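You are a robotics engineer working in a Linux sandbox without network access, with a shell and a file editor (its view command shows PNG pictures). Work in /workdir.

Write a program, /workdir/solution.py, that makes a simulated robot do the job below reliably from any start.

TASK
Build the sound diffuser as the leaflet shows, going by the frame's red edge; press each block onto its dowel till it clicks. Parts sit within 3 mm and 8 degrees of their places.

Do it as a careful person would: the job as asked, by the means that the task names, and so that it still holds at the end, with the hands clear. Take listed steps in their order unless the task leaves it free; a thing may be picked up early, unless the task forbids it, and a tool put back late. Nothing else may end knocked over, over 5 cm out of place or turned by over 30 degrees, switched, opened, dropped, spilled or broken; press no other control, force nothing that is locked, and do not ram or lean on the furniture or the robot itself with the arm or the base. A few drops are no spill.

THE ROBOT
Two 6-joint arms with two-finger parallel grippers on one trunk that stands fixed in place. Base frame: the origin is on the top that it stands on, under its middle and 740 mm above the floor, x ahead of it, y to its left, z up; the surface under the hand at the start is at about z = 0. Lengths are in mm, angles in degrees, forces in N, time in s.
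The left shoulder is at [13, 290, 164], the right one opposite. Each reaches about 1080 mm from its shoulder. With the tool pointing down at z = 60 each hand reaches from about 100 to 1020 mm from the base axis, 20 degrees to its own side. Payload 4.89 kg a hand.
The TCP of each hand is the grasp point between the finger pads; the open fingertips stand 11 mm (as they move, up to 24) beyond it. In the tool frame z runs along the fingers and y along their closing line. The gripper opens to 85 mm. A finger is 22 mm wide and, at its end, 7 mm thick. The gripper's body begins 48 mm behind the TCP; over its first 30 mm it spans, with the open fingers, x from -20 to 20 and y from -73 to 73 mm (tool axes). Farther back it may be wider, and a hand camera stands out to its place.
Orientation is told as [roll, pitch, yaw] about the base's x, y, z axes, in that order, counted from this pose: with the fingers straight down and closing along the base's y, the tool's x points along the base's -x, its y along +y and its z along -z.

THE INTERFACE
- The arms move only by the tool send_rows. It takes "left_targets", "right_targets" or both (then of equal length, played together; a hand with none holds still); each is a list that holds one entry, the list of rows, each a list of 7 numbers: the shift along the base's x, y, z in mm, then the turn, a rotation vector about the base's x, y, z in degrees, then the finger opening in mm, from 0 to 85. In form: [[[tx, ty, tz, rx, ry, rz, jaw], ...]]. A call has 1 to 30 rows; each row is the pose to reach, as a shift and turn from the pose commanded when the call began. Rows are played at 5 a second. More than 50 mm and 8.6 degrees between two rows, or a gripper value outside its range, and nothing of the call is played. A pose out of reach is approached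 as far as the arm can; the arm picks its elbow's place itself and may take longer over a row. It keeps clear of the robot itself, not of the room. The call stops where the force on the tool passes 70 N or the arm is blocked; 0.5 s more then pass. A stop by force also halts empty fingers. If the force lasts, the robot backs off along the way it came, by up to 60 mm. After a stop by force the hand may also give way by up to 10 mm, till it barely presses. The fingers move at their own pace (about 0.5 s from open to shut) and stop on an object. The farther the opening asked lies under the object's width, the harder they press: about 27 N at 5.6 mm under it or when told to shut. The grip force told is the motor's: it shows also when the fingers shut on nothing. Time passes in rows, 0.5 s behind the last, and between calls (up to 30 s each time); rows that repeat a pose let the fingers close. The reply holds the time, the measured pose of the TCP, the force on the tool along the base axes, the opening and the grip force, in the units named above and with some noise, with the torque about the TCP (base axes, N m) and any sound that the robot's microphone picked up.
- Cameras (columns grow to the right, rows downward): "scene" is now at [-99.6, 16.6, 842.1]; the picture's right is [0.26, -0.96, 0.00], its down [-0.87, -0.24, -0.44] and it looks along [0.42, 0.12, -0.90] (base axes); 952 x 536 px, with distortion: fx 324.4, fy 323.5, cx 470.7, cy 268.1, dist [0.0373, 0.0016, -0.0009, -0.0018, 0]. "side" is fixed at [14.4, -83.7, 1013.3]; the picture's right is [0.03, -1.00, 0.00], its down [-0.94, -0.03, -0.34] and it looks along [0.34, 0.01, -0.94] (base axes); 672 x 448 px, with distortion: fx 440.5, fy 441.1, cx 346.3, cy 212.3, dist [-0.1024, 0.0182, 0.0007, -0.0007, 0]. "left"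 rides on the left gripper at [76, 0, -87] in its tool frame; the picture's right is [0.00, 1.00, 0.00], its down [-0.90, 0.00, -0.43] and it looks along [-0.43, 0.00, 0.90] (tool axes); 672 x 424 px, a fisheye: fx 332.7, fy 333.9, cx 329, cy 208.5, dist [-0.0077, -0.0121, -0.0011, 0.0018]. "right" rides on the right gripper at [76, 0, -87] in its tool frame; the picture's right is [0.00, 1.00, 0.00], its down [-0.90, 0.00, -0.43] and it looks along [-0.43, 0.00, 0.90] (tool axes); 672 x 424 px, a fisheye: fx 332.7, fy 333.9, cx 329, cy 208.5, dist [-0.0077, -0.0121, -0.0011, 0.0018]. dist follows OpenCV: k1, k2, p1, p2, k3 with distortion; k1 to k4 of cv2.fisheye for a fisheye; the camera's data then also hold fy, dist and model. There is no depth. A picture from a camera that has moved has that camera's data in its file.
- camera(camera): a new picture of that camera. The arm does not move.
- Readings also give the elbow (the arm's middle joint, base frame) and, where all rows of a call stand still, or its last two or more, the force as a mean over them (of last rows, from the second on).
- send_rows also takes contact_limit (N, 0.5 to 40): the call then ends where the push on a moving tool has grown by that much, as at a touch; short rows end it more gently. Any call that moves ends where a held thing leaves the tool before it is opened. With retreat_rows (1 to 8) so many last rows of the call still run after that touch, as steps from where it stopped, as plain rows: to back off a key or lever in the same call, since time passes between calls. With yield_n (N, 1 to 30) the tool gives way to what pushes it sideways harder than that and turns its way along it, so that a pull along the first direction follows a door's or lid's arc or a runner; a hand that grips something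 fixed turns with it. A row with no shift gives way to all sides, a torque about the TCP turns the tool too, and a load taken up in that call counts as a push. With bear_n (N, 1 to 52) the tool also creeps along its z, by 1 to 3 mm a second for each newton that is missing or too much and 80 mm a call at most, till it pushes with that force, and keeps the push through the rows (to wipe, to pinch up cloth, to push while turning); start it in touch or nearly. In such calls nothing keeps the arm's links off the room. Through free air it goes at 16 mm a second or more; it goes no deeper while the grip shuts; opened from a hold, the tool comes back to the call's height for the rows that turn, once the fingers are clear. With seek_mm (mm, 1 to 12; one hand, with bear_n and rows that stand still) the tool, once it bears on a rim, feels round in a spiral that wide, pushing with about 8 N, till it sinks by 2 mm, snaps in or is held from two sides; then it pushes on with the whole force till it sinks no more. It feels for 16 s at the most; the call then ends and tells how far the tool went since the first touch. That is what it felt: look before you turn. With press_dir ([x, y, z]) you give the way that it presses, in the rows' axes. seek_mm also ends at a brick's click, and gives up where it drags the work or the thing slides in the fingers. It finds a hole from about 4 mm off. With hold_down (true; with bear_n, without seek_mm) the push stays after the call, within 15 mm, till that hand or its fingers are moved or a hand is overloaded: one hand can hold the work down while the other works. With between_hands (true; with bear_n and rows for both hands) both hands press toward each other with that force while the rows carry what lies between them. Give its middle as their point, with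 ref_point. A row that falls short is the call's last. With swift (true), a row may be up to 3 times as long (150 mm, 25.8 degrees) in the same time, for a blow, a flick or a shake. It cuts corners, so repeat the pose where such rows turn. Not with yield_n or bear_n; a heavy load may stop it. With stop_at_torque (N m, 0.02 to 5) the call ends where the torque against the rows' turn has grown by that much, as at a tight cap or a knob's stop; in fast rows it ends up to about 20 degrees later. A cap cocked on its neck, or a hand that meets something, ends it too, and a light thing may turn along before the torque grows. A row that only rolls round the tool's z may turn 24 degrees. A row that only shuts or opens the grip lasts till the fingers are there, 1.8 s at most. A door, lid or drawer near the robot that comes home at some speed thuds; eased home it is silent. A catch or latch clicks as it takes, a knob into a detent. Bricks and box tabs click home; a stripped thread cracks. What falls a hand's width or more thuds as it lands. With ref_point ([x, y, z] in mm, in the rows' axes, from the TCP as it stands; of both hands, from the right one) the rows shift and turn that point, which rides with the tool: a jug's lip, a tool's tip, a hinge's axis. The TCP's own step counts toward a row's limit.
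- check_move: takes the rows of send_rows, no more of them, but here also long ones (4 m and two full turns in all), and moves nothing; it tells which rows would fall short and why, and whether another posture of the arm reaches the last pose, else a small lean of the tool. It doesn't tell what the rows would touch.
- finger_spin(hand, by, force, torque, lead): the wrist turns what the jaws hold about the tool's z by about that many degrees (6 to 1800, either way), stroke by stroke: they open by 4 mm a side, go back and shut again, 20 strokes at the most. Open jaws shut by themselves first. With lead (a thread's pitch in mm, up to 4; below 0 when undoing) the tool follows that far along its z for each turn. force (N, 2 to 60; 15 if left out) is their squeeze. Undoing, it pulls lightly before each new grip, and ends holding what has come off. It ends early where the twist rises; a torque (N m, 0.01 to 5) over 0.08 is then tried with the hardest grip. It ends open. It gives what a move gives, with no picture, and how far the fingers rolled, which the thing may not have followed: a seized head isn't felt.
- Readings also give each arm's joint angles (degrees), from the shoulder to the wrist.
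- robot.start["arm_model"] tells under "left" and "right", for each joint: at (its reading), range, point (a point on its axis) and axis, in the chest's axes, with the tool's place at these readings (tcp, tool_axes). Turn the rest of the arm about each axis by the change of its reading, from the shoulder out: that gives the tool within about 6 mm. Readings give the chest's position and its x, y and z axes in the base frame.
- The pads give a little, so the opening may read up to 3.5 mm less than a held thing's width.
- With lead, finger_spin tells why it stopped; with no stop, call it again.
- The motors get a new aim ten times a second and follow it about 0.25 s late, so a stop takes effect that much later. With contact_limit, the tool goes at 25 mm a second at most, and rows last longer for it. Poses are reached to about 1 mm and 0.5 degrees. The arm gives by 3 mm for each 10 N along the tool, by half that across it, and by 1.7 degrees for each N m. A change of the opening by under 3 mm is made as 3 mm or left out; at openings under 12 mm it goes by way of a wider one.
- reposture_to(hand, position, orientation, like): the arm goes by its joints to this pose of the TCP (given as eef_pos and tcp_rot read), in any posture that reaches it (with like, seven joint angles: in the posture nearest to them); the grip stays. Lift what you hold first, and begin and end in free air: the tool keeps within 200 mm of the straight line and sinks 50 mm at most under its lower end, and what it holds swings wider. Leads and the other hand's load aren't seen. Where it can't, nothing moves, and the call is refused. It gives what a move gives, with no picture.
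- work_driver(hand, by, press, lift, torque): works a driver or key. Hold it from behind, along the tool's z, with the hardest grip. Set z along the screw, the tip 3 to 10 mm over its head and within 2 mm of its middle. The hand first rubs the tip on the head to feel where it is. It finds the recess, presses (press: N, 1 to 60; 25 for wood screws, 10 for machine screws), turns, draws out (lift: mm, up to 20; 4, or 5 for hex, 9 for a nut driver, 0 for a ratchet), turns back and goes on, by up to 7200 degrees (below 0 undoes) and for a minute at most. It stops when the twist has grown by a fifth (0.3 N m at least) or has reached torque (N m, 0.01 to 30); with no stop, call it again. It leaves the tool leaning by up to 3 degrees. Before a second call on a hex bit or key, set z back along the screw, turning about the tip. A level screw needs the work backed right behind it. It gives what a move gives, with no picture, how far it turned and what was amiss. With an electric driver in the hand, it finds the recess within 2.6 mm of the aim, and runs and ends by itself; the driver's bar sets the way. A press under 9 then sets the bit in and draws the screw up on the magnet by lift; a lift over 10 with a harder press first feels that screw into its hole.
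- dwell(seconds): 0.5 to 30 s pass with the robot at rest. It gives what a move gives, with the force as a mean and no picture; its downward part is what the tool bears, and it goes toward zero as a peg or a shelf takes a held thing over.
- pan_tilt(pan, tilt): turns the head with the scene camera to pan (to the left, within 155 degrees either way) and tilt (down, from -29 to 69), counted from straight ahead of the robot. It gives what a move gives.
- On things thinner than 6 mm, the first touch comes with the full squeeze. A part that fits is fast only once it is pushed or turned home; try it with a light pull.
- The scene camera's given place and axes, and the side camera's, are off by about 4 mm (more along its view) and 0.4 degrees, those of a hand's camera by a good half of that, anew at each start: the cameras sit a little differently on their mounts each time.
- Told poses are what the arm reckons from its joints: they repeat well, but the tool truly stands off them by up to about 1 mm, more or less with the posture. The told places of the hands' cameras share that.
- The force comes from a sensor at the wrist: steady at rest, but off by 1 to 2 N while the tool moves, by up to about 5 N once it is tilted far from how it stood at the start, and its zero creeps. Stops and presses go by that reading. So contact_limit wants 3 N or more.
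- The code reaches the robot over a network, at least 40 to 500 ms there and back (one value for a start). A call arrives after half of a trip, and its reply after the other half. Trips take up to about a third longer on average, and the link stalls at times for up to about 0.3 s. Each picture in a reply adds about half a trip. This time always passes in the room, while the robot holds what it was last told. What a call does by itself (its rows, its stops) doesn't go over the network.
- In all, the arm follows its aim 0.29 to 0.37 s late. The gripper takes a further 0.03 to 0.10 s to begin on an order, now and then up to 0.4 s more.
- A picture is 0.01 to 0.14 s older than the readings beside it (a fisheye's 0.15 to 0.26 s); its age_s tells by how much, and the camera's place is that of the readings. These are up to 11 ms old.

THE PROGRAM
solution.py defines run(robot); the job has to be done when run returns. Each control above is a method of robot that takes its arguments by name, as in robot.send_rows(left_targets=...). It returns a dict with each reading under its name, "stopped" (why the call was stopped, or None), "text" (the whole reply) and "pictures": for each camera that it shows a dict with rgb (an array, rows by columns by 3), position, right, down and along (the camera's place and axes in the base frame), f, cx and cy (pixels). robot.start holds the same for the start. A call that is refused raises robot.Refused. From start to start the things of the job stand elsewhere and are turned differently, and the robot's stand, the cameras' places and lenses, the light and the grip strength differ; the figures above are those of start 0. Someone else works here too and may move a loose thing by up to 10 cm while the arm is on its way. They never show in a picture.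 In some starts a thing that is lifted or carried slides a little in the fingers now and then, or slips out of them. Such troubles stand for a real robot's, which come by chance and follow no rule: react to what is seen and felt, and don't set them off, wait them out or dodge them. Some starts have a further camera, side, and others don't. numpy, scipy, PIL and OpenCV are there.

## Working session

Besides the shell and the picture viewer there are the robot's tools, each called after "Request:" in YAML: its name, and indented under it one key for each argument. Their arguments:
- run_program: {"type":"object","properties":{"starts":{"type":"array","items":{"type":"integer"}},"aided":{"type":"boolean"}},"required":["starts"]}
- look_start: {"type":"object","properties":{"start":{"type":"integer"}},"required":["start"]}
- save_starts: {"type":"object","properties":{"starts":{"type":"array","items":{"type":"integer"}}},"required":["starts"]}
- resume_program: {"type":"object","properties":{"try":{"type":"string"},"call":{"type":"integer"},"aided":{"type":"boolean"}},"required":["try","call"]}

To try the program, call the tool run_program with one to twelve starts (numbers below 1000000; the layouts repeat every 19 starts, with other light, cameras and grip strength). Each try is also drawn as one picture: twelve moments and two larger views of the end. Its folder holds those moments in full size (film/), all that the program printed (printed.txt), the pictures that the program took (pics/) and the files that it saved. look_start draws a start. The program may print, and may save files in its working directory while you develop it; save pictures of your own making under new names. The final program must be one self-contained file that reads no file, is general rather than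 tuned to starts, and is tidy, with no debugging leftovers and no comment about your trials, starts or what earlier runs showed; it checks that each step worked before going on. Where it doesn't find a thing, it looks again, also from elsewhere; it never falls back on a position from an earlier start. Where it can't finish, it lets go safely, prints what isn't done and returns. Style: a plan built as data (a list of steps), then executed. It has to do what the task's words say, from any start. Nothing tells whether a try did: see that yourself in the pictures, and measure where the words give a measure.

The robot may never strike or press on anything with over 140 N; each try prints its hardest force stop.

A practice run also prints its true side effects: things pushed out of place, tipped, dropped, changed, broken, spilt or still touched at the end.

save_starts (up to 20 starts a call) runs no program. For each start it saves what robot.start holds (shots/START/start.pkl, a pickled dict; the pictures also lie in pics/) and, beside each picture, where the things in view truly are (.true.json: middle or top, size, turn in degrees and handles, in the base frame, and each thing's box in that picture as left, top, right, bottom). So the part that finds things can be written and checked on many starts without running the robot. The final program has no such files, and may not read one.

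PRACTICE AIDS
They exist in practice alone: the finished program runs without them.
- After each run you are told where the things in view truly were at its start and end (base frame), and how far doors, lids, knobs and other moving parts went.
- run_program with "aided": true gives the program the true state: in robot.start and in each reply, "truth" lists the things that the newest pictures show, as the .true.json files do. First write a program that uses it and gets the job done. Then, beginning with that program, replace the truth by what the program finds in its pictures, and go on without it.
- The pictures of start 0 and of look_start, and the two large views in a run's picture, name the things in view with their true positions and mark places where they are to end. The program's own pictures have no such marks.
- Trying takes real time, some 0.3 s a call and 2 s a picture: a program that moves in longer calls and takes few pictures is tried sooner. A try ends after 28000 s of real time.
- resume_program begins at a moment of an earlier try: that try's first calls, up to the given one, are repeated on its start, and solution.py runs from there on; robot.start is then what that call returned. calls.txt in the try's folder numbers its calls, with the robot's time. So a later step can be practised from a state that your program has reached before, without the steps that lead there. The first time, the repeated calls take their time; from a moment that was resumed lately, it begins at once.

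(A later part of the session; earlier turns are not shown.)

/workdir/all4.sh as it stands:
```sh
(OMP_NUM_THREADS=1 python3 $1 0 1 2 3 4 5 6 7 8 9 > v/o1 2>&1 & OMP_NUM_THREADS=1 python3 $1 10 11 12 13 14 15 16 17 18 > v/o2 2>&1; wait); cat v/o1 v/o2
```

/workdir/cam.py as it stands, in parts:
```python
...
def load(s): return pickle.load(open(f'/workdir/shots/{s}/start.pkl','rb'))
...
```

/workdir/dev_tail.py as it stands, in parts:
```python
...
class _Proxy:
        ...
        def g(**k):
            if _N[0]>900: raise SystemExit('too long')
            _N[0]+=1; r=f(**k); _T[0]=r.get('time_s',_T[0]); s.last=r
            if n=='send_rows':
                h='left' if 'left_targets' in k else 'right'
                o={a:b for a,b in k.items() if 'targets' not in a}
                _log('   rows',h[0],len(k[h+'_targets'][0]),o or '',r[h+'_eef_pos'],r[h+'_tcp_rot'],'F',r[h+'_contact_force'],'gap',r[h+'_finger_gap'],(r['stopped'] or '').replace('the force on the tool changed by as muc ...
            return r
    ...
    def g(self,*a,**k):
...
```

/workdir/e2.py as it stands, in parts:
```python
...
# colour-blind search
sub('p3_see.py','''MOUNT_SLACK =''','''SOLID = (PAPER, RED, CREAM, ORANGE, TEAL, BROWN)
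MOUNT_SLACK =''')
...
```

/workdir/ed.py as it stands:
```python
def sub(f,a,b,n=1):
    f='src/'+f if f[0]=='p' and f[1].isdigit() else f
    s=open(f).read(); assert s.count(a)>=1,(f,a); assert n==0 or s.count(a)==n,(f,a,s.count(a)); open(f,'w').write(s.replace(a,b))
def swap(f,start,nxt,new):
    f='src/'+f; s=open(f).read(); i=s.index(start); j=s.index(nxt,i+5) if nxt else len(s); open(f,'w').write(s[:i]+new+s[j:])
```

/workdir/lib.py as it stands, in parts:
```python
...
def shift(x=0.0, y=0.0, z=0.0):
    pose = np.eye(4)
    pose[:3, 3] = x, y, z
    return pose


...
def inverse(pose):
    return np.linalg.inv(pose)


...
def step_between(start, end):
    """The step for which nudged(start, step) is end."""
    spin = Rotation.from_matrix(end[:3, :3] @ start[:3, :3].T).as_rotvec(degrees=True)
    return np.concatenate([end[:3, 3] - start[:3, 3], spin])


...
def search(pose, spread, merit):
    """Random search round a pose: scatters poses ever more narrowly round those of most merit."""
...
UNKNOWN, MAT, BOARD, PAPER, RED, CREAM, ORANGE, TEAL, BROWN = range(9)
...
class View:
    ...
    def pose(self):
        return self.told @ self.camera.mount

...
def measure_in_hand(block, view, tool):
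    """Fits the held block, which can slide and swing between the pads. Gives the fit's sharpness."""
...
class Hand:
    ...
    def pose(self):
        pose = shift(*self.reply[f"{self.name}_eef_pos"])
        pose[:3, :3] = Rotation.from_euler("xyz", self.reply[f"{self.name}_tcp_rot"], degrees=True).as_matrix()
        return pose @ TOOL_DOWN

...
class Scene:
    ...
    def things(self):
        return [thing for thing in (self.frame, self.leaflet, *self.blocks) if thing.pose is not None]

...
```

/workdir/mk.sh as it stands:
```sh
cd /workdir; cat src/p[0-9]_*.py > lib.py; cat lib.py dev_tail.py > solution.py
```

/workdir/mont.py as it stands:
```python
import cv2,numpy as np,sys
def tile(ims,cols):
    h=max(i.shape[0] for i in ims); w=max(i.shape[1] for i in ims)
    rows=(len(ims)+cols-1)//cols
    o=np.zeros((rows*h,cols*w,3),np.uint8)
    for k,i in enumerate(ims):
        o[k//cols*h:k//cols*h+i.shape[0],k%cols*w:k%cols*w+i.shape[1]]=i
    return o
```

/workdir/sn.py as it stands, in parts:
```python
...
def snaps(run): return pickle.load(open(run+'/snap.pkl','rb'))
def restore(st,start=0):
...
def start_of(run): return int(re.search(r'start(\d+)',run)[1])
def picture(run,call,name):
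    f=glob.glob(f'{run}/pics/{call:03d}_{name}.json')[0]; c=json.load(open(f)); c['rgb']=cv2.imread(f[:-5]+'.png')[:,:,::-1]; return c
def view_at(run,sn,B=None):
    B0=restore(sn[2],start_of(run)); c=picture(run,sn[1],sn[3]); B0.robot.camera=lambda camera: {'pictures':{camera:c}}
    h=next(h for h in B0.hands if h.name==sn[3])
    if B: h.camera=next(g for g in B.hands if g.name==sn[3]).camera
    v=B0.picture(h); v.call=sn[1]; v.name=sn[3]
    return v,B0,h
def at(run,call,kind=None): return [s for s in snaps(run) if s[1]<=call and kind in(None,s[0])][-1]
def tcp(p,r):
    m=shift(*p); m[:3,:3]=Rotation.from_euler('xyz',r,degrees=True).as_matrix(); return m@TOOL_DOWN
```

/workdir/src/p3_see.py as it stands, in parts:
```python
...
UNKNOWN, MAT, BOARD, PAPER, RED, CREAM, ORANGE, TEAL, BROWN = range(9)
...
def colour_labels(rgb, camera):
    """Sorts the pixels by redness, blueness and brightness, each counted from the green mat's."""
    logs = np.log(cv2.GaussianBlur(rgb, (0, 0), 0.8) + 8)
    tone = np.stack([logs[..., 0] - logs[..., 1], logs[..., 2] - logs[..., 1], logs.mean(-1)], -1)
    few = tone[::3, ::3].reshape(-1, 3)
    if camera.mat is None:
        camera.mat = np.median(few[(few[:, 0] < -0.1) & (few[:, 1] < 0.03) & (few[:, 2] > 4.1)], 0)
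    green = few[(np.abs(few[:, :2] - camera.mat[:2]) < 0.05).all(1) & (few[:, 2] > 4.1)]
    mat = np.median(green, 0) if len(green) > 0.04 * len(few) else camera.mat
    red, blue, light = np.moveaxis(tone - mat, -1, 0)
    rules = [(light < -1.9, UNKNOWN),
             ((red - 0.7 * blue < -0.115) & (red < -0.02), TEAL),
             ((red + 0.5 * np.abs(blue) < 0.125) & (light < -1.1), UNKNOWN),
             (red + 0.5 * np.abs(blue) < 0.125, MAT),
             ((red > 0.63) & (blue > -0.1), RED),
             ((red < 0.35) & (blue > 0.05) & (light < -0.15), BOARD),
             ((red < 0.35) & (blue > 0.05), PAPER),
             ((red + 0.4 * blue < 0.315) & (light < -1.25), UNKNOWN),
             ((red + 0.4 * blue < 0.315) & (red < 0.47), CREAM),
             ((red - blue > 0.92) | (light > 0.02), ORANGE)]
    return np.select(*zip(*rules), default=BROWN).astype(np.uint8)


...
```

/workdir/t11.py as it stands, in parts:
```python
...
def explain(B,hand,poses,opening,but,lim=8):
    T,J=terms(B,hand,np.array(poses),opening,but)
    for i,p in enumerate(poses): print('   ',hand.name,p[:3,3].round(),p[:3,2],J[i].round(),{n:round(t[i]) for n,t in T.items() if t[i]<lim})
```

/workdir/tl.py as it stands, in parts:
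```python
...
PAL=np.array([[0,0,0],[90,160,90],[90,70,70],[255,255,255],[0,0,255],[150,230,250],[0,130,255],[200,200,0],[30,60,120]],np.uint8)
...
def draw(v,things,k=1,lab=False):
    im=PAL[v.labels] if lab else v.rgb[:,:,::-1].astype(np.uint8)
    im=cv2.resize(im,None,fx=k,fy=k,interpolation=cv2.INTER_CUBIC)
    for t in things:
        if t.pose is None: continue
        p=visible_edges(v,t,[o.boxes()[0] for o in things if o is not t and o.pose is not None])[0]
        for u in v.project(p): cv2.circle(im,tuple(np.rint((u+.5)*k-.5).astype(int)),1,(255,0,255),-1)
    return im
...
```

View /workdir/v/a.png

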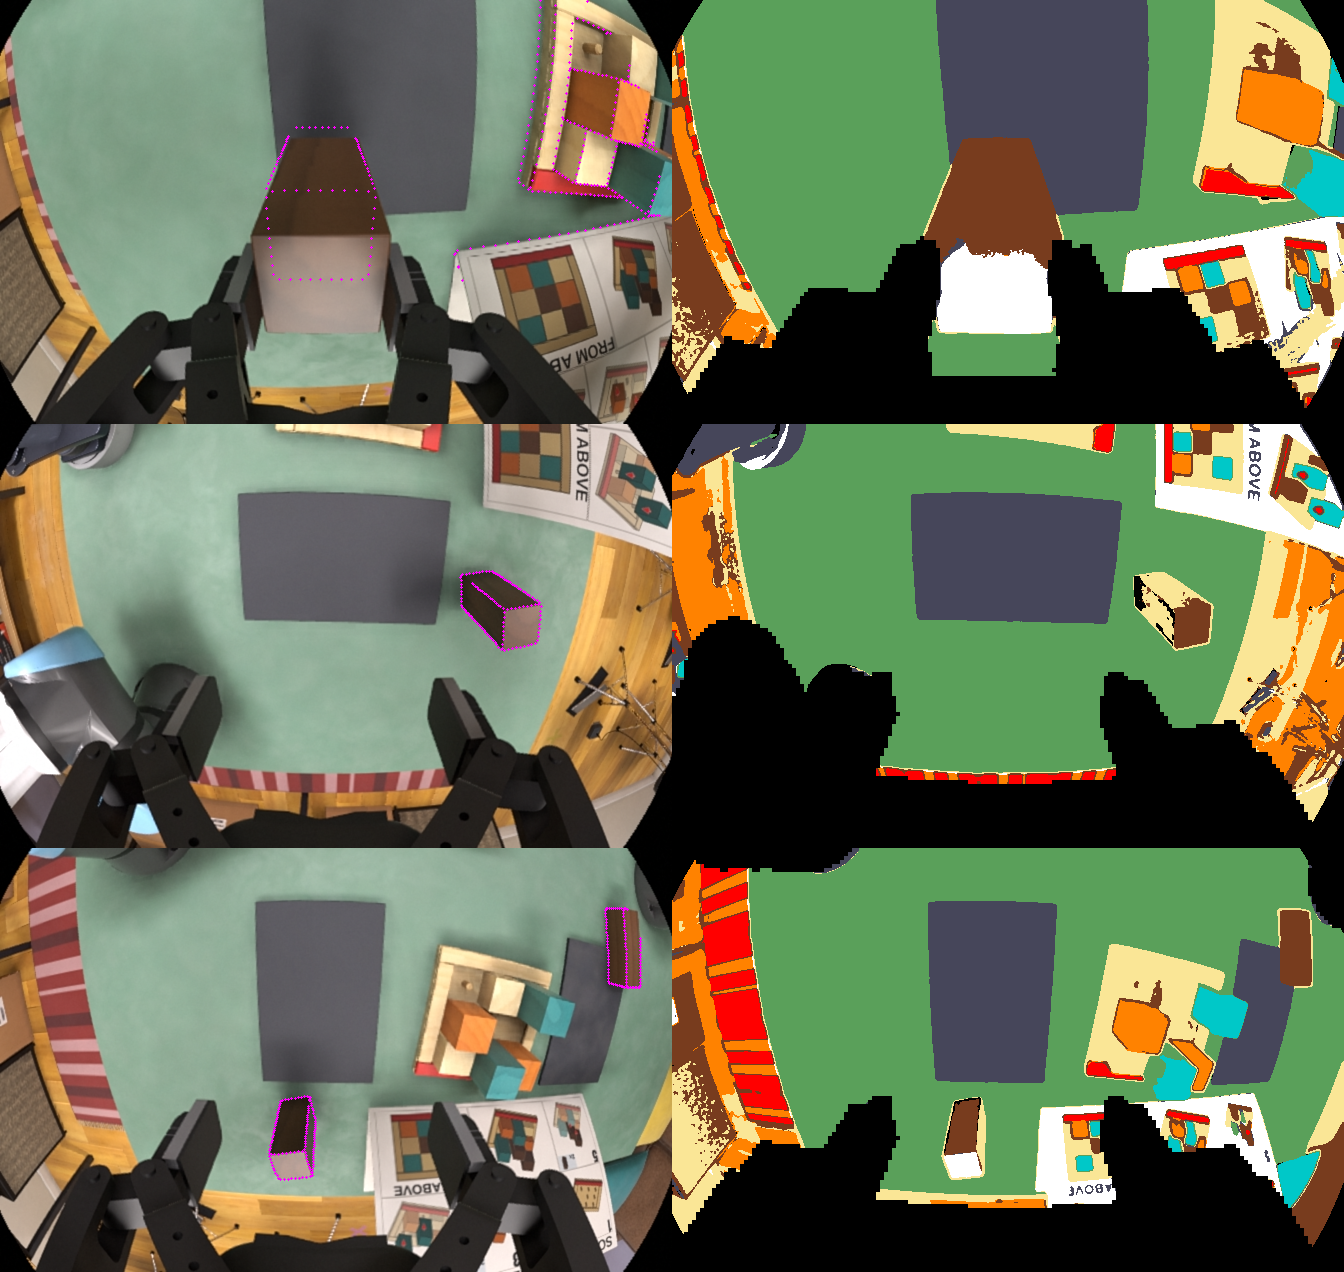

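```bash
cd /workdir && ls runs/013_start9/pics | grep png | head -8 | tr '\n' ' '; ls runs/013_start9/pics | grep -c png; grep -c camera runs/013_start9/calls.txt; grep camera runs/013_start9/calls.txt | head -3; python - <<'E'
s=open('sn.py').read()
s=s.replace("""    f=glob.glob(f'{run}/pics/{call:03d}_{name}.json')[0]; c""","""    if run not in _F:
        calls=[int(l.split()[0]) for l in open(run+'/calls.txt') if 'camera' in l]
        fs=[f for f in sorted(glob.glob(run+'/pics/*.json'),key=lambda f:int(os.path.basename(f).split('_')[0])) if not os.path.basename(f).startswith('000') and 'true' not in f]
        _F[run]=dict(zip(calls,fs))
    f=_F[run][call]; assert name in f; c""").replace("def picture(","_F={}\ndef picture(")
open('sn.py','w').write(s)
E
cat > t20.py <<'E'
from tl import *
import glob
D=np.vstack([np.load(f) for f in glob.glob('v/tone_*.npy')]); print(len(D))
for c,n in((CREAM,'cream'),(ORANGE,'orange'),(TEAL,'teal'),(BROWN,'brown')):
    for nm,m in(('loose',(D[:,6]==0)&(D[:,7]==0)),('seated',D[:,6]==1),('held',D[:,7]==1)):
        d=D[(D[:,0]==c)&m]; print(n,nm,len(d),(np.bincount(d[:,4].astype(int),minlength=9)/len(d)*100).round())
ims=[]
for a,b,ra,rb in((1,3,(-.7,1.3),(-2.2,1)),(1,2,(-.7,1.3),(-.9,.5))):
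    im=np.full((620,660,3),40,np.uint8)
    for d in D[np.random.default_rng(0).permutation(len(D))][:60000]:
        cv2.circle(im,(int((d[a]-ra[0])/(ra[1]-ra[0])*660),int((rb[1]-d[b])/(rb[1]-rb[0])*620)),0,[int(x) for x in (PAL[int(d[0])] if d[0]!=BROWN else (200,80,200))],-1)
    for t in np.arange(-2,1.3,.2):
        x=int((t-ra[0])/(ra[1]-ra[0])*660); y=int((rb[1]-t)/(rb[1]-rb[0])*620)
        cv2.putText(im,'%.1f'%t,(x-10,612),0,.35,(255,255,255)); cv2.putText(im,'%.1f'%t,(0,y+3),0,.35,(255,255,255))
    ims.append(im)
cv2.imwrite('v/b.png',np.hstack(ims))
E
python tones.py runs/013_start* && python t20.py
```

```text
000_left.png 000_right.png 000_scene.png 000_side.png 009_left.png 012_left.png 014_left.png 017_left.png 76
72
7 20.9 s camera
9 25.3 s camera
11 29.8 s camera
26933
cream loose 1917 [ 0.  0.  0. 12.  0. 87.  0.  0.  0.]
cream seated 3924 [ 0.  0.  0. 13.  0. 81.  0.  0.  6.]
cream held 481 [ 0.  0.  0.  1.  0. 98.  0.  0.  0.]
orange loose 4954 [ 1.  0.  0.  0.  0.  3. 95.  0.  2.]
orange seated 1317 [ 0.  0.  0.  0.  0.  3. 95.  0.  2.]
orange held 1138 [ 2.  0.  0.  0.  0.  0. 89.  0.  9.]
teal loose 5852 [ 1.  1.  0.  0.  0.  0.  0. 98.  0.]
teal seated 326 [ 2.  7.  0.  0.  0.  0.  0. 91.  0.]
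teal held 506 [ 2. 11.  0.  0.  0.  1.  0. 86.  0.]
brown loose 6177 [ 1.  0.  0.  0.  0.  4.  1.  0. 94.]
brown seated 31 [ 0.  0.  0.  0.  0. 13.  3.  0. 84.]
brown held 310 [ 3.  0.  7.  2.  0. 22.  0.  0. 66.]
```

View /workdir/v/b.png

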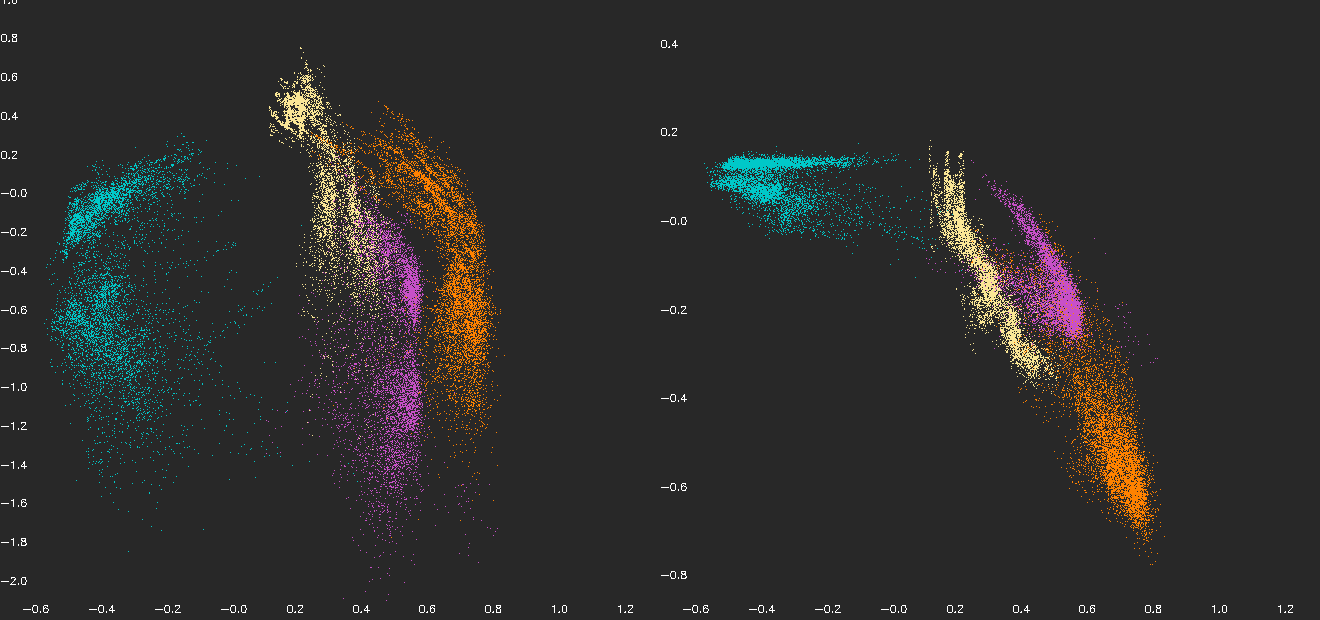

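```bash
cd /workdir && python - <<'E'
from ed import *
sub('p3_see.py','''             ((red + 0.4 * blue < 0.315) & (light < -1.25), UNKNOWN),
             ((red + 0.4 * blue < 0.315) & (red < 0.47), CREAM),
''','''             ((red < 0.25) & (light < -1.25), UNKNOWN),
             ((red + 0.4 * blue < 0.315) & (red < 0.47) & (light > -0.7), CREAM),
''')
E
sh mk.sh; cat t4.py; sh all4.sh t4.py 2>&1 | cut -c1-160
```

```text
from tl import *
import sys,time,pickle
for s in map(int,sys.argv[1:]):
    views,cams=getviews(s); T=cam.truth(s)
    t0=time.time()
    sc=Scene(); sc.update(views,list(cams.values())); things=sc.things(); fr=sc.frame; lf=sc.leaflet
    if sc.missing(): print(s,'MISSING',[t.name for t in sc.missing()]); continue
    E=np.array([min(np.linalg.norm(b.pose[:3,3]-t['centre']) for t in T if t['name'].startswith(b.colour)) for b in sc.blocks])
    print(s,'fr %.2f leaf %.2f blocks %.2f err %.1f t %.0f'%(credence(fr,views,things),credence(lf,views,things),min(credence(b,views,things) for b in sc.blocks),E.max(),time.time()-t0),[(t.name,k) for t in things for k,v in enumerate(views) if has_moved(t,v,things)],end=' | ')
    pickle.dump(([(t.name,t.pose) for t in things],{n:c.mount for n,c in cams.items()}),open(f'v/fit{s}.pkl','wb'))
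    pickle.dump(sc,open(f'v/scene{s}.pkl','wb'))
0 fr 0.97 leaf 0.91 blocks 0.89 err 1.4 t 6 [] | 1 fr 0.95 leaf 0.91 blocks 0.92 err 1.5 t 6 [] | 2 fr 0.92 leaf 0.89 blocks 0.88 err 1.4 t 7 [] | 3 fr 0.95 lea
```

```bash
cd /workdir && cat v/o1 v/o2 | tr '|' '\n' | awk '{printf "%s:%s/%s/%s/%s%s  ",$1,$3,$7,$9,$11,$12}'; echo; grep -c MISSING v/o1 v/o2
```

```text
0:0.97/0.89/1.4/6[]  1:0.95/0.92/1.5/6[]  2:0.92/0.88/1.4/7[]  3:0.95/0.90/2.0/6[]  4:0.94/0.88/1.5/9[]  5:0.88/0.86/2.2/7[]  6:0.96/0.93/1.4/7[]  7:0.91/0.89/2.0/6[]  8:0.96/0.89/1.1/5[]  9:0.95/0.88/2.2/5[]  10:0.92/0.90/1.3/9[]  11:0.92/0.89/2.9/9[]  12:0.95/0.89/2.5/6[]  13:0.91/0.78/2.3/6[]  14:0.96/0.88/2.1/6[]  15:0.96/0.90/1.3/7[]  16:0.94/0.90/1.5/6[]  17:0.93/0.89/1.8/7[]  18:0.95/0.82/1.9/6[]  :///  
v/o1:0
v/o2:0
```

Request:
run_program:
  starts: [36,2,3,6,7,8]

```text
start 36: the program ran to its end; ended at 748 s after 318 calls; force stops 0; side effects: none; picture: runs/015_start36/film.png
truly, at the start (base frame, mm): diffuser frame middle [321.0, 0.0, 18.0], turned 108.0 degrees; cream diffuser block middle [300.0, 260.0, 28.0], turned 168.0 degrees; cream diffuser block middle [327.0, -311.0, 27.0], turned -142.0 degrees; orange diffuser block middle [193.0, 270.0, 31.0], turned 94.0 degrees; orange diffuser block middle [213.0, -258.0, 31.0], turned -149.0 degrees; teal diffuser block middle [309.0, 179.0, 56.0], turned -89.0 degrees; teal diffuser block middle [347.0, -220.0, 31.0], turned -87.0 degrees; brown diffuser block middle [378.0, 261.0, 70.0], turned -100.0 degrees; brown diffuser block middle [415.0, -247.0, 31.0], turned -70.0 degrees; diffuser leaflet middle [570.0, -10.0, 133.0], turned -90.0 degrees; second block board middle [330.0, -225.0, 4.0],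 turned -90.0 degrees; first block board middle [306.0, 222.0, 4.0], turned -93.0 degrees
truly, at the end (base frame, mm): diffuser frame middle [319.0, 0.0, 18.0], turned 108.0 degrees; cream diffuser block middle [378.0, -30.0, 35.0], turned 18.0 degrees; cream diffuser block middle [275.0, -14.0, 35.0], turned -162.0 degrees; orange diffuser block middle [334.0, -44.0, 49.0], turned -71.0 degrees; orange diffuser block middle [349.0, 58.0, 49.0], turned 19.0 degrees; teal diffuser block middle [261.0, 29.0, 63.0], turned -72.0 degrees; teal diffuser block middle [363.0, 14.0, 63.0], turned 18.0 degrees; brown diffuser block middle [290.0, -58.0, 77.0], turned 109.0 degrees; brown diffuser block middle [319.0, 0.0, 77.0], turned 18.0 degrees

start 2: the program ran to its end; ended at 711 s after 324 calls; force stops 0; side effects: none; picture: runs/015_start2/film.png
truly, at the start (base frame, mm): diffuser frame middle [222.0, 94.0, 18.0], turned -95.0 degrees; cream diffuser block middle [136.0, 263.0, 26.0], turned 74.0 degrees; cream diffuser block middle [145.0, -71.0, 25.0], turned 85.0 degrees; orange diffuser block middle [231.0, 339.0, 31.0], turned 13.0 degrees; orange diffuser block middle [153.0, -200.0, 31.0], turned -119.0 degrees; teal diffuser block middle [274.0, 255.0, 56.0], turned -89.0 degrees; teal diffuser block middle [263.0, -59.0, 31.0], turned 136.0 degrees; brown diffuser block middle [327.0, 364.0, 31.0], turned 101.0 degrees; brown diffuser block middle [352.0, -157.0, 31.0], turned -175.0 degrees; diffuser leaflet middle [532.0, 107.0, 133.0], turned -90.0 degrees
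truly, at the end (base frame, mm): diffuser frame middle [223.0, 94.0, 18.0], turned -95.0 degrees; cream diffuser block middle [269.0, 90.0, 35.0], turned 85.0 degrees; cream diffuser block middle [180.0, 144.0, 35.0], turned 85.0 degrees; orange diffuser block middle [173.0, 52.0, 49.0], turned 85.0 degrees; orange diffuser block middle [226.0, 140.0, 49.0], turned 85.0 degrees; teal diffuser block middle [265.0, 44.0, 63.0], turned -95.0 degrees; teal diffuser block middle [177.0, 98.0, 63.0], turned -95.0 degrees; brown diffuser block middle [223.0, 94.0, 77.0], turned -5.0 degrees; brown diffuser block middle [273.0, 136.0, 77.0], turned 85.0 degrees

start 3: the program ran to its end; ended at 753 s after 342 calls; force stops 0; side effects: none; picture: runs/015_start3/film.png
truly, at the start (base frame, mm): diffuser frame middle [246.0, 46.0, 18.0], turned 72.0 degrees; cream diffuser block middle [219.0, 212.0, 28.0], turned -54.0 degrees; cream diffuser block middle [397.0, -160.0, 28.0], turned -10.0 degrees; orange diffuser block middle [195.0, 319.0, 29.0], turned 180.0 degrees; orange diffuser block middle [207.0, -224.0, 31.0], turned 170.0 degrees; teal diffuser block middle [335.0, 212.0, 56.0], turned -86.0 degrees; teal diffuser block middle [328.0, -134.0, 56.0], turned -78.0 degrees; brown diffuser block middle [315.0, 324.0, 31.0], turned 136.0 degrees; brown diffuser block middle [365.0, -262.0, 30.0], turned -86.0 degrees; diffuser leaflet middle [580.0, 22.0, 133.0], turned -88.0 degrees; second block board middle [327.0, -178.0, 4.0], turned -85.0 degrees
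truly, at the end (base frame, mm): diffuser frame middle [245.0, 46.0, 18.0], turned 71.0 degrees; cream diffuser block middle [274.0, -12.0, 35.0], turned 161.0 degrees; cream diffuser block middle [201.0, 61.0, 35.0], turned 161.0 degrees; orange diffuser block middle [230.0, 3.0, 49.0], turned -19.0 degrees; orange diffuser block middle [304.0, 75.0, 49.0], turned -19.0 degrees; teal diffuser block middle [289.0, 32.0, 63.0], turned 161.0 degrees; teal diffuser block middle [216.0, 105.0, 63.0], turned -19.0 degrees; brown diffuser block middle [186.0, 17.0, 77.0], turned -109.0 degrees; brown diffuser block middle [245.0, 46.0, 77.0], turned -19.0 degrees
The orange block for (0, 1): the right hand fell short of its goal.

start 6: the program ran to its end; ended at 790 s after 346 calls; force stops 0; side effects: none; picture: runs/015_start6/film.png
truly, at the start (base frame, mm): diffuser frame middle [294.0, 42.0, 18.0], turned -89.0 degrees; cream diffuser block middle [370.0, 301.0, 28.0], turned 114.0 degrees; cream diffuser block middle [211.0, -186.0, 28.0], turned -98.0 degrees; orange diffuser block middle [199.0, 316.0, 31.0], turned 102.0 degrees; orange diffuser block middle [262.0, -261.0, 29.0], turned -89.0 degrees; teal diffuser block middle [311.0, 220.0, 56.0], turned -77.0 degrees; teal diffuser block middle [339.0, -97.0, 31.0], turned 120.0 degrees; brown diffuser block middle [272.0, 323.0, 31.0], turned 95.0 degrees; brown diffuser block middle [398.0, -242.0, 31.0], turned -79.0 degrees; diffuser leaflet middle [564.0, 67.0, 133.0], turned -87.0 degrees
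truly, at the end (base frame, mm): diffuser frame middle [294.0, 41.0, 18.0], turned -89.0 degrees; cream diffuser block middle [341.0, 41.0, 35.0], turned 91.0 degrees; cream diffuser block middle [247.0, 86.0, 35.0], turned 91.0 degrees; orange diffuser block middle [294.0, 87.0, 49.0], turned 91.0 degrees; orange diffuser block middle [249.0, -6.0, 49.0], turned 91.0 degrees; teal diffuser block middle [341.0, -5.0, 63.0], turned -89.0 degrees; teal diffuser block middle [248.0, 40.0, 63.0], turned -179.0 degrees; brown diffuser block middle [340.0, 88.0, 77.0], turned -89.0 degrees; brown diffuser block middle [294.0, 41.0, 77.0], turned 1.0 degrees
The brown block for (1, 1): the brown block did not come to rest on the mat.

start 7: the program ran to its end; ended at 1111 s after 427 calls; force stops 0; side effects: none; picture: runs/015_start7/film.png
truly, at the start (base frame, mm): diffuser frame middle [319.0, 40.0, 18.0], turned 66.0 degrees; cream diffuser block middle [313.0, 320.0, 28.0], turned 19.0 degrees; cream diffuser block middle [191.0, -163.0, 26.0], turned 179.0 degrees; orange diffuser block middle [226.0, 235.0, 31.0], turned -50.0 degrees; orange diffuser block middle [209.0, -243.0, 31.0], turned 87.0 degrees; teal diffuser block middle [323.0, 227.0, 56.0], turned -87.0 degrees; teal diffuser block middle [324.0, -209.0, 31.0], turned 149.0 degrees; brown diffuser block middle [389.0, 292.0, 31.0], turned 64.0 degrees; brown diffuser block middle [401.0, -221.0, 31.0], turned 62.0 degrees; diffuser leaflet middle [578.0, 53.0, 133.0], turned -91.0 degrees; second block board middle [323.0, -196.0, 4.0], turned -93.0 degrees; first block board middle [319.0, 270.0, 4.0], turned -91.0 degrees
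truly, at the end (base frame, mm): diffuser frame middle [318.0, 40.0, 18.0], turned 65.0 degrees; cream diffuser block middle [341.0, -21.0, 35.0], turned 66.0 degrees; cream diffuser block middle [276.0, 59.0, 35.0], turned -115.0 degrees; orange diffuser block middle [299.0, -2.0, 49.0], turned -115.0 degrees; orange diffuser block middle [379.0, 63.0, 49.0], turned 66.0 degrees; teal diffuser block middle [295.0, 101.0, 63.0], turned -114.0 degrees; teal diffuser block middle [360.0, 21.0, 63.0], turned -25.0 degrees; brown diffuser block middle [318.0, 40.0, 77.0], turned -24.0 degrees; brown diffuser block middle [257.0, 17.0, 77.0], turned 154.0 degrees
The cream block for (1, 0): the right hand was stopped in row 6 (right hand): the held thing left the tool; the commanded pose is now the measured one.
The orange block for (0, 1): the fingers did not close on the orange block.
The teal block for (-1, 0): the left hand was stopped in row 7 (left hand): the held thing left the tool; the commanded pose is now the measured one.
The brown block for (1, 1): the brown block did not come to rest on the mat.

start 8: the program ran to its end; ended at 731 s after 327 calls; force stops 0; side effects: none; picture: runs/015_start8/film.png
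truly, at the start (base frame, mm): diffuser frame middle [319.0, 54.0, 18.0], turned -86.0 degrees; cream diffuser block middle [209.0, 312.0, 28.0], turned 24.0 degrees; cream diffuser block middle [188.0, -252.0, 26.0], turned 115.0 degrees; orange diffuser block middle [381.0, 231.0, 31.0], turned 177.0 degrees; orange diffuser block middle [405.0, -118.0, 31.0], turned -11.0 degrees; teal diffuser block middle [315.0, 219.0, 56.0], turned -79.0 degrees; teal diffuser block middle [316.0, -178.0, 31.0], turned 106.0 degrees; brown diffuser block middle [445.0, 319.0, 29.0], turned 7.0 degrees; brown diffuser block middle [403.0, -231.0, 31.0], turned -67.0 degrees; diffuser leaflet middle [561.0, 17.0, 133.0], turned -89.0 degrees; second block board middle [319.0, -184.0, 4.0], turned -87.0 degrees
truly, at the end (base frame, mm): diffuser frame middle [318.0, 56.0, 18.0], turned -87.0 degrees; cream diffuser block middle [269.0, 99.0, 35.0], turned 4.0 degrees; cream diffuser block middle [364.0, 58.0, 35.0], turned -87.0 degrees; orange diffuser block middle [315.0, 102.0, 49.0], turned 93.0 degrees; orange diffuser block middle [274.0, 7.0, 49.0], turned -86.0 degrees; teal diffuser block middle [366.0, 12.0, 63.0], turned -86.0 degrees; teal diffuser block middle [271.0, 53.0, 63.0], turned 93.0 degrees; brown diffuser block middle [318.0, 56.0, 77.0], turned 4.0 degrees; brown diffuser block middle [361.0, 104.0, 77.0], turned 4.0 degrees
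```

```bash
cd /workdir && for s in 36 2 3 6 7 8; do echo -n "$s snaps $(grep -c snap runs/015_start$s/log.txt) seeks $(grep -c seek_mm runs/015_start$s/log.txt) lowers $(grep -c ' lower ' runs/015_start$s/log.txt); "; done; echo; grep -B5 "fell short" runs/015_start3/log.txt | cut -c1-150; echo; grep -h -B6 -A10 "come to rest" runs/015_start6/log.txt | grep -v "sharp\|look"| cut -c1-150;  grep -h -B5 "come to rest" runs/015_start7/log.txt | cut -c1-150; echo;  grep -h -B3 "!!.*left the tool" runs/015_start7/log.txt | cut -c1-220; grep -h -A12 -E "^[0-9]+ t[0-9]+ +frame" runs/015_start7/log.txt | grep -E "cream|teal" | grep -v "refit\|hole\|take\|advance" | cut -c1-90 | head -20
```

```text
36 snaps 8 seeks 0 lowers 8; 2 snaps 8 seeks 3 lowers 8; 3 snaps 8 seeks 1 lowers 8; 6 snaps 8 seeks 2 lowers 8; 7 snaps 8 seeks 3 lowers 8; 8 snaps 8 seeks 1 lowers 8; 
69 t165    rows r 14  [167.4, 299.6, 114.5] [-10.4, -20.2, 66.6] F [0.7, -0.1, -1.4] gap 76.4  
69 t165 look right
70 t165      refit orange block [ 0.21 -1.01 -0.8  -0.62 -0.09  0.19] sharp 0.93
71 t167    rows r 4  [168.6, 299.7, 113.8] [-11.1, -20.0, 66.9] F [0.0, -0.7, -1.5] gap 76.4  
72 t170    rows r 14 {'contact_limit': 6.0} [185.5, 312.6, 60.1] [-11.1, -20.0, 66.9] F [0.4, -0.5, -0.8] gap 76.4  
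72 t170 !! take the right hand fell short of its goal

214 t502    rows l 6  [355.9, 396.3, 71.6] [-0.2, -15.1, 100.2] F [0.0, -0.7, -0.5] gap 44.9  
215 t502      inhand [-0.08  0.24 14.56] [-0.97 -0.    0.26] [0.26 0.   0.97]
216 t504    rows l 4  [356.0, 396.2, 48.2] [-0.2, -15.1, 100.2] F [-0.7, -0.3, 0.8] gap 44.9  
217 t505    rows l 10 {'contact_limit': 4.0} [356.1, 396.1, 45.1] [-0.2, -15.1, 100.2] F [0.6, 0.1, -0.4] gap 44.9 CONTACT 
217 t505 !! set_down the brown block did not come to rest on the mat
217 t505 recover
218 t508    rows l 9  [355.7, 396.2, 220.0] [-0.2, -15.1, 100.2] F [-0.9, -1.4, -0.4] gap 44.9  
218 t508 set_down left
219 t512    rows l 15  [357.2, 466.8, 71.5] [-0.4, -15.0, 120.1] F [-0.4, 0.2, 0.2] gap 44.9  
220 t512      inhand [-0.02  0.25 14.58] [-0.97 -0.    0.26] [0.26 0.   0.97]
221 t514    rows l 4  [356.9, 467.0, 47.8] [-0.3, -15.0, 120.1] F [0.3, -0.4, -0.1] gap 44.9  
222 t516    rows l 10 {'contact_limit': 4.0} [357.5, 466.5, 36.5] [-0.3, -15.0, 120.1] F [-0.3, -1.2, 1.3] gap 44.9 CONTACT 
223 t518    rows l 2  [357.5, 466.5, 36.5] [-0.3, -15.0, 120.1] F [0.0, -0.7, 1.2] gap 70.0  
315 t829 look right
316 t829      inhand sharp 0.78
316 t829      inhand [15.22  0.23  6.06] [ 0.71 -0.   -0.71] [0.71 0.   0.71]
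317 t831    rows r 4  [510.4, -300.0, 68.1] [-0.4, 45.2, 0.1] F [1.7, -0.3, -2.2] gap 44.8  
318 t833    rows r 11 {'contact_limit': 4.0} [510.4, -300.0, 68.1] [-0.4, 45.2, 0.1] F [1.4, -0.4, -2.0] gap 44.8 CONTACT 
318 t833 !! set_down the brown block did not come to rest on the mat

36 t103    rows r 15 {'contact_limit': 6.0} [183.4, -162.6, 48.0] [19.2, -1.1, -91.3] F [-0.7, 0.2, 1.2] gap 76.0  
37 t105    rows r 2  [183.6, -162.6, 48.1] [19.3, -1.0, -91.3] F [-0.7, 0.4, 1.0] gap 44.8  
38 t107    rows r 6  [183.8, -163.1, 83.2] [19.3, -1.0, -91.3] F [-0.2, 0.6, 1.0] gap 30.1 the held thing left the tool 
38 t107 !! take the right hand was stopped in row 6 (right hand): the held thing left the tool; the commanded pose is now the measured one
--
234 t625    rows l 14 {'contact_limit': 6.0} [320.2, -203.9, 44.8] [0.1, -30.3, -46.0] F [-1.6, 1.9, 0.5] gap 76.0  
235 t627    rows l 2  [320.1, -203.8, 45.2] [0.0, -30.4, -46.0] F [-1.2, 1.4, 2.8] gap 44.8  
236 t629    rows l 7  [320.3, -203.9, 94.1] [0.1, -30.3, -46.0] F [-1.6, 2.1, 0.7] gap 29.5 the held thing left the tool 
236 t629 !! take the left hand was stopped in row 7 (left hand): the held thing left the tool; the commanded pose is now the measured one
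32 t87      cream block [ 191.41 -162.9    27.19] [-0.31  0.03  0.95]
32 t87      cream block [313.61 320.25  27.83] [ 0.   -0.01  1.  ]
32 t87      teal block [323.66 227.01  55.94] [-0. -0.  1.]
32 t87      teal block [ 324.17 -209.13   31.22] [ 0.7  -0.72  0.  ]
67 t179      cream block [ 191.68 -159.87   26.95] [-0.32  0.03  0.95]
67 t179      cream block [313.7  320.17  27.93] [-0. -0.  1.]
67 t179      teal block [323.79 227.18  55.9 ] [-0.   -0.01  1.  ]
67 t179      teal block [ 324.35 -209.31   30.7 ] [ 0.69 -0.72  0.  ]
153 t424      teal block [323.87 227.2   56.  ] [-0.   -0.01  1.  ]
153 t424      teal block [ 324.62 -209.39   30.79] [ 0.69 -0.72  0.  ]
265 t704      teal block [ 317.04 -201.41   30.89] [ 0.68 -0.73  0.  ]
265 t704 move_aside teal block
265 t704 inspect teal block
```

```bash
cd /workdir && cat > t17.py <<'E'
from sn import *
from t11 import terms,explain
run='runs/015_start3'
B=restore(at(run,71)[2],start_of(run)); h=B.hands[0]
p=tcp([185.5,312.6,60.1],[-11.1,-20,66.9])
explain(B,h,[p,p@shift(z=12)],76,B.scene.blocks[2],40)
E
python t17.py; cat > rs.py <<'E'
# run summary
import re,sys,glob,numpy as np
for run in sys.argv[1:]:
    L=open(run+'/log.txt').read().splitlines(); prev=None; slides=[]; holes=[]; ms=[]
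    for l in L:
        if ' take ' in l: prev=None
        m=re.search(r'inhand \[(.*?)\] \[(.*?)\]',l)
        if m:
            c=np.array((m[1]+' '+m[2]).split(),float)
            if prev is not None and (np.abs(c-prev)[:3].max()>2 or np.abs(c-prev)[3:].max()>.05): slides.append((int(l.split()[0]),(c-prev).round(2)[[0,2,3]].tolist()))
            prev=c
        m=re.search(r'hole .* ([\d.]+)$',l)
        if m and 1.25<float(m[1])<5: holes.append((int(l.split()[0]),float(m[1])))
        if '!!' in l: ms.append(int(l.split()[0]))
    T='\n'.join(L)
    print(run[5:],'snaps',T.count('snap'),'seeks',T.count('seek_mm'),'lowers',T.count(' lower '),'thud',T.count('thud'),'mishaps',ms,'slides',slides,'holes',holes,L[-1].split()[-1])
E
python rs.py runs/012_start1 runs/012_start15 runs/013_* runs/015_* | cut -c1-260
```

```text
    right [186. 313.  60.] [ 0.31  0.23 -0.92] [ 74.  38.  90. 147. 104.   7.] {'hand': 19, 'boards': 27, 'post': 30, 'root-post': 39, 'fore-post': 24, 'hand-idle': 13}
    right [189. 315.  49.] [ 0.31  0.23 -0.92] [ 74.  40.  90. 148. 103.   7.] {'hand': 13, 'boards': 16, 'post': 30, 'root-post': 32, 'fore-post': 16, 'hand-idle': 13}
012_start1 snaps 8 seeks 1 lowers 8 thud 0 mishaps [115, 115, 115, 115] slides [] holes [] 39
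012_start15 snaps 8 seeks 3 lowers 8 thud 0 mishaps [58, 58, 200, 200, 200, 200] slides [(151, [1.5, 2.57, -0.07])] holes [(157, 1.55)] 42
013_start14 snaps 8 seeks 3 lowers 8 thud 0 mishaps [176] slides [] holes [] 71
013_start17 snaps 3 seeks 0 lowers 3 thud 0 mishaps [122, 160, 198, 286, 324, 362, 400, 438, 476, 514, 552, 590, 625, 662, 700, 738, 776, 814, 852] slides [(43, [-0.61, 5.44, -0.01]), (57, [0.34, -2.48, -0.01]), (71, [-1.05, 2.64, 0.14])] holes [] 147
013_start23 snaps 8 seeks 1 lowers 8 thud 0 mishaps [183, 221] slides [] holes [] 84
013_start24 snaps 8 seeks 1 lowers 8 thud 0 mishaps [] slides [] holes [(152, 1.28)] 86
013_start9 snaps 8 seeks 3 lowers 8 thud 0 mishaps [54] slides [(111, [0.4, 9.87, 0.14])] holes [(132, 1.46)] 52
015_start2 snaps 8 seeks 3 lowers 8 thud 0 mishaps [] slides [] holes [(97, 1.49), (160, 1.59)] 61
015_start3 snaps 8 seeks 1 lowers 8 thud 0 mishaps [72] slides [] holes [] 47
015_start36 snaps 8 seeks 0 lowers 8 thud 0 mishaps [] slides [] holes [(34, 1.42)] 116
015_start6 snaps 8 seeks 2 lowers 8 thud 0 mishaps [217] slides [(92, [-0.33, 4.29, 0.01])] holes [] 61
015_start7 snaps 8 seeks 3 lowers 8 thud 0 mishaps [38, 125, 236, 318] slides [(321, [-9.09, 9.47, 0.0])] holes [(195, 1.63)] 79
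015_start8 snaps 8 seeks 1 lowers 8 thud 0 mishaps [] slides [] holes [] 70
```

```bash
cd /workdir && awk '$1>=108 && $1<=116' runs/013_start9/log.txt | grep -E "inhand|rows" | cut -c1-140; awk '$1>=89 && $1<=95' runs/015_start6/log.txt | grep -E "inhand|rows" | cut -c1-140; cat > t21.py <<'E'
from sn import *
import sys
ims=[]
for a in sys.argv[1:]:
    run,call=a.split(':'); run=glob.glob('runs/'+run)[0]; S=snaps(run); i=[k for k,s in enumerate(S) if s[0]=='picture' and s[1]<=int(call)][-1]
    v,B,h=view_at(run,S[i])
    if h.held:
        h.held.pose=h.pose@h.in_hand; print('%.2f'%measure_in_hand(h.held,v,h.pose),(inverse(h.pose)@h.held.pose)[:3,3])
    ims.append(draw(v,B.scene.things()))
if len(ims)%2: ims.append(ims[0]*0)
cv2.imwrite('v/b.png',np.vstack([np.hstack(ims[i:i+2]) for i in range(0,len(ims),2)]))
E
python t21.py 013_start9:109 013_start9:111 015_start6:90 015_start6:92
```

```text
108 t286      inhand sharp 0.83
108 t286      inhand [-11.94  -0.01  24.95] [-0.82 -0.    0.58] [0.58 0.   0.82]
109 t294    rows l 30  [225.9, -265.3, 71.0] [-0.4, -35.2, 0.3] F [-1.9, 2.0, -1.9] gap 45.2  
110 t294    rows l 1  [225.9, -265.2, 71.2] [-0.4, -35.2, 0.3] F [-2.0, 2.2, -2.2] gap 45.2  
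111 t294      inhand sharp 0.83
111 t294      inhand [-11.54   0.25  34.82] [-0.68 -0.    0.73] [ 0.73 -0.    0.68]
112 t297    rows l 5  [216.7, -265.7, 49.5] [0.4, -46.9, -0.2] F [-2.3, 2.4, -2.8] gap 45.2  
113 t299    rows l 10 {'contact_limit': 4.0} [216.9, -265.9, 38.9] [0.4, -46.8, -0.2] F [-2.5, 1.8, -1.4] gap 45.2 CONTACT 
114 t301    rows l 2  [216.9, -266.0, 38.9] [0.4, -46.8, -0.2] F [-2.3, 2.1, -1.9] gap 70.4  
115 t303    rows l 6  [165.5, -265.5, 86.8] [0.4, -46.8, -0.2] F [-2.0, 2.7, -2.5] gap 70.4  
116 t311    rows l 23  [252.5, -266.5, 132.1] [-4.6, 2.2, -140.0] F [0.2, -0.3, 0.1] gap 76.3  
89 t213    rows l 6  [530.9, -230.3, 104.0] [-0.4, 0.3, -20.3] F [-0.7, -0.1, -0.2] gap 44.9  
90 t213      inhand sharp 0.92
90 t213      inhand [ 0.55  0.37 35.86] [ 0.01 -0.01 -1.  ] [1.   0.   0.01]
91 t220    rows l 24  [293.0, 87.6, 146.5] [-0.7, 0.4, 90.9] F [0.1, -0.4, 0.4] gap 44.9  
92 t220      inhand sharp 0.92
92 t220      inhand [ 0.22  0.26 40.15] [ 0.02 -0.   -1.  ] [1.   0.   0.02]
93 t221    rows l 3 {'contact_limit': 6.0} [295.9, 90.3, 133.5] [-0.7, 1.2, 90.8] F [-0.6, -0.8, 0.8] gap 44.9  
94 t223    rows l 3  [294.7, 90.3, 133.1] [-0.4, 1.2, 91.0] F [-0.9, -0.6, 1.0] gap 44.9  
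95 t224    rows l 5 {'contact_limit': 5.0} [295.6, 90.6, 122.7] [-0.4, 1.2, 91.0] F [0.1, 0.1, 0.3] gap 44.9  
0.75 [-11.16   0.18  32.64]
0.75 [-11.45   0.23  34.09]
0.92 [ 0.55  0.37 35.86]
0.92 [ 0.22  0.26 40.16]
```

View /workdir/v/b.png

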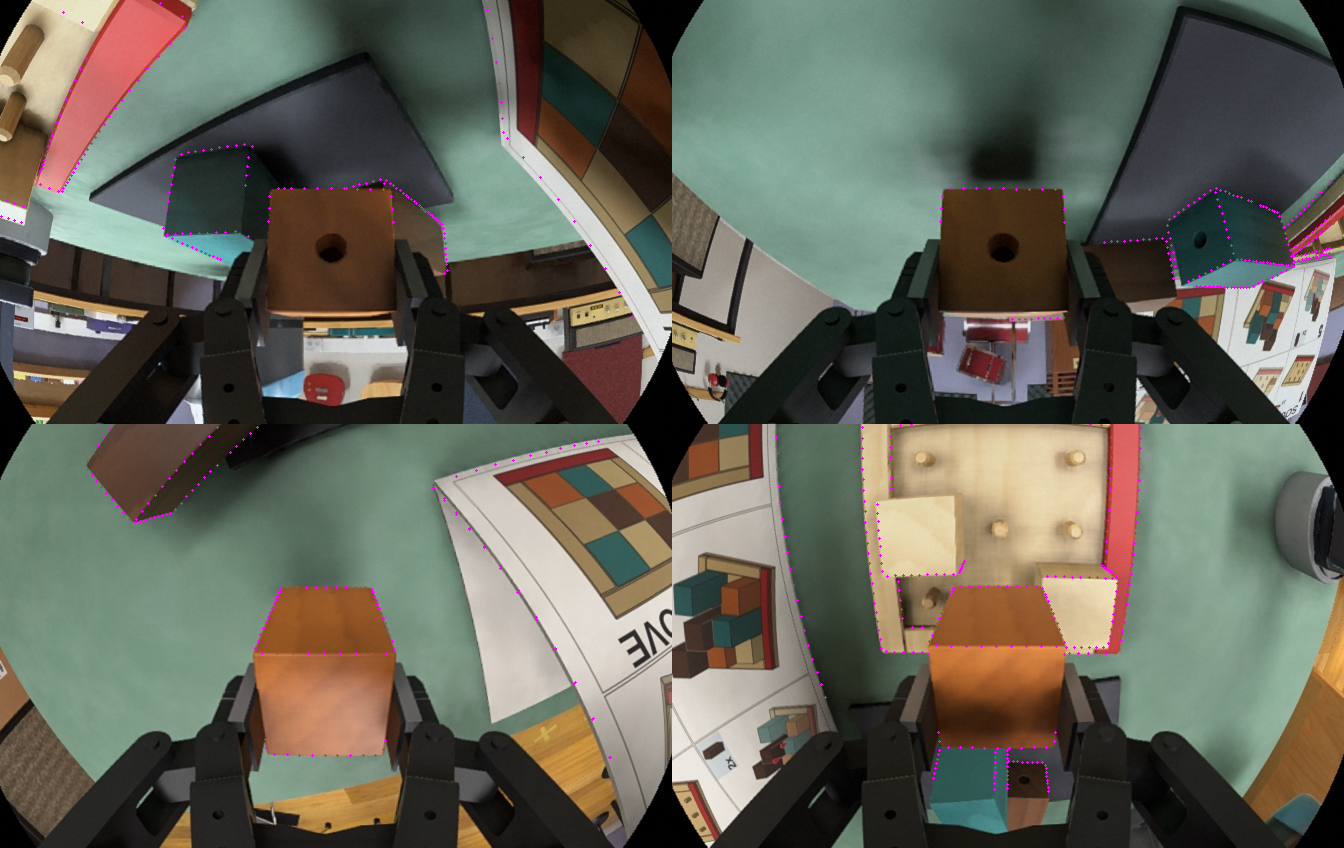

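```bash
cd /workdir && cat > ih.py <<'E'
# cache in-hand pictures (chains per grasp)
from sn import *
import sys
C=[]
for run in sorted(glob.glob('runs/01[35-9]_*')+glob.glob('runs/02*')):
    if not os.path.exists(run+'/snap.pkl'): continue
    prev=None
    for s in snaps(run):
        if s[0]!='picture': continue
        d=s[2]['hands'][s[3]]
        if d['held'] is None: prev=None; continue
        if prev is None: C.append([])
        prev=1; C[-1].append((run,s))
pickle.dump(C,open('v/ih.pkl','wb')); print(len(C),sum(map(len,C)))
E
python ih.py; cat > t22.py <<'E'
from sn import *
import lib,sys
C=pickle.load(open('v/ih.pkl','rb')); part=int(sys.argv[1]); N=0; D=[]
for chain in C[part::2]:
    ih=None; out=[]
    for run,s in chain:
        v,B,h=view_at(run,s); b=h.held
        if not h.gripping: break
        ih=h.in_hand if ih is None else ih
        b.pose=h.pose@ih; m=measure_in_hand(b,v,h.pose); new=inverse(h.pose)@b.pose
        d=step_between(ih,new); g=-h.pose[2,:3]; ih=new; D.append(d)
        if np.abs(d).max()>2.5 or m<.62: out.append('%d m%.2f d(%.1f %.1f r%.1f) g(%.1f %.1f)'%(s[1],m,d[0],d[2],d[4],g[0],g[2]))
    if out: print(run[5:],b.colour,'ax %.2f'%ih[2,2],*out)
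print('rms',np.sqrt(np.mean(np.minimum(np.square(D),9),0)))
E
both(){ (OMP_NUM_THREADS=1 python $1 0 > v/o1 2>&1 & OMP_NUM_THREADS=1 python $1 1 > v/o2 2>&1; wait); cat v/o1 v/o2 | sort; }; both t22.py
```

```text
159 320
013_start14 teal ax -0.67 269 m0.81 d(-0.8 1.4 r2.6) g(-0.7 0.7)
013_start17 cream ax -0.91 71 m0.74 d(-1.0 2.4 r-8.7) g(-0.3 1.0)
013_start17 cream ax -1.00 43 m0.90 d(-0.6 5.5 r0.8) g(-0.0 1.0)
015_start2 brown ax -0.01 275 m0.80 d(4.1 -0.6 r0.4) g(0.0 1.0)
015_start3 brown ax 0.04 290 m0.87 d(2.8 -1.7 r-1.0) g(0.0 1.0)
015_start36 orange ax -0.75 112 m0.79 d(0.7 2.2 r3.3) g(-0.7 0.7)
015_start6 orange ax -1.00 92 m0.92 d(-0.3 4.3 r-0.9) g(-0.0 1.0)
015_start7 brown ax -0.74 321 m0.62 d(-7.6 10.6 r2.8) g(-0.7 0.7)
rms [0.37 0.31 0.72 0.08 0.52 0.07]
rms [0.47 0.3  0.62 0.09 0.52 0.08]
```

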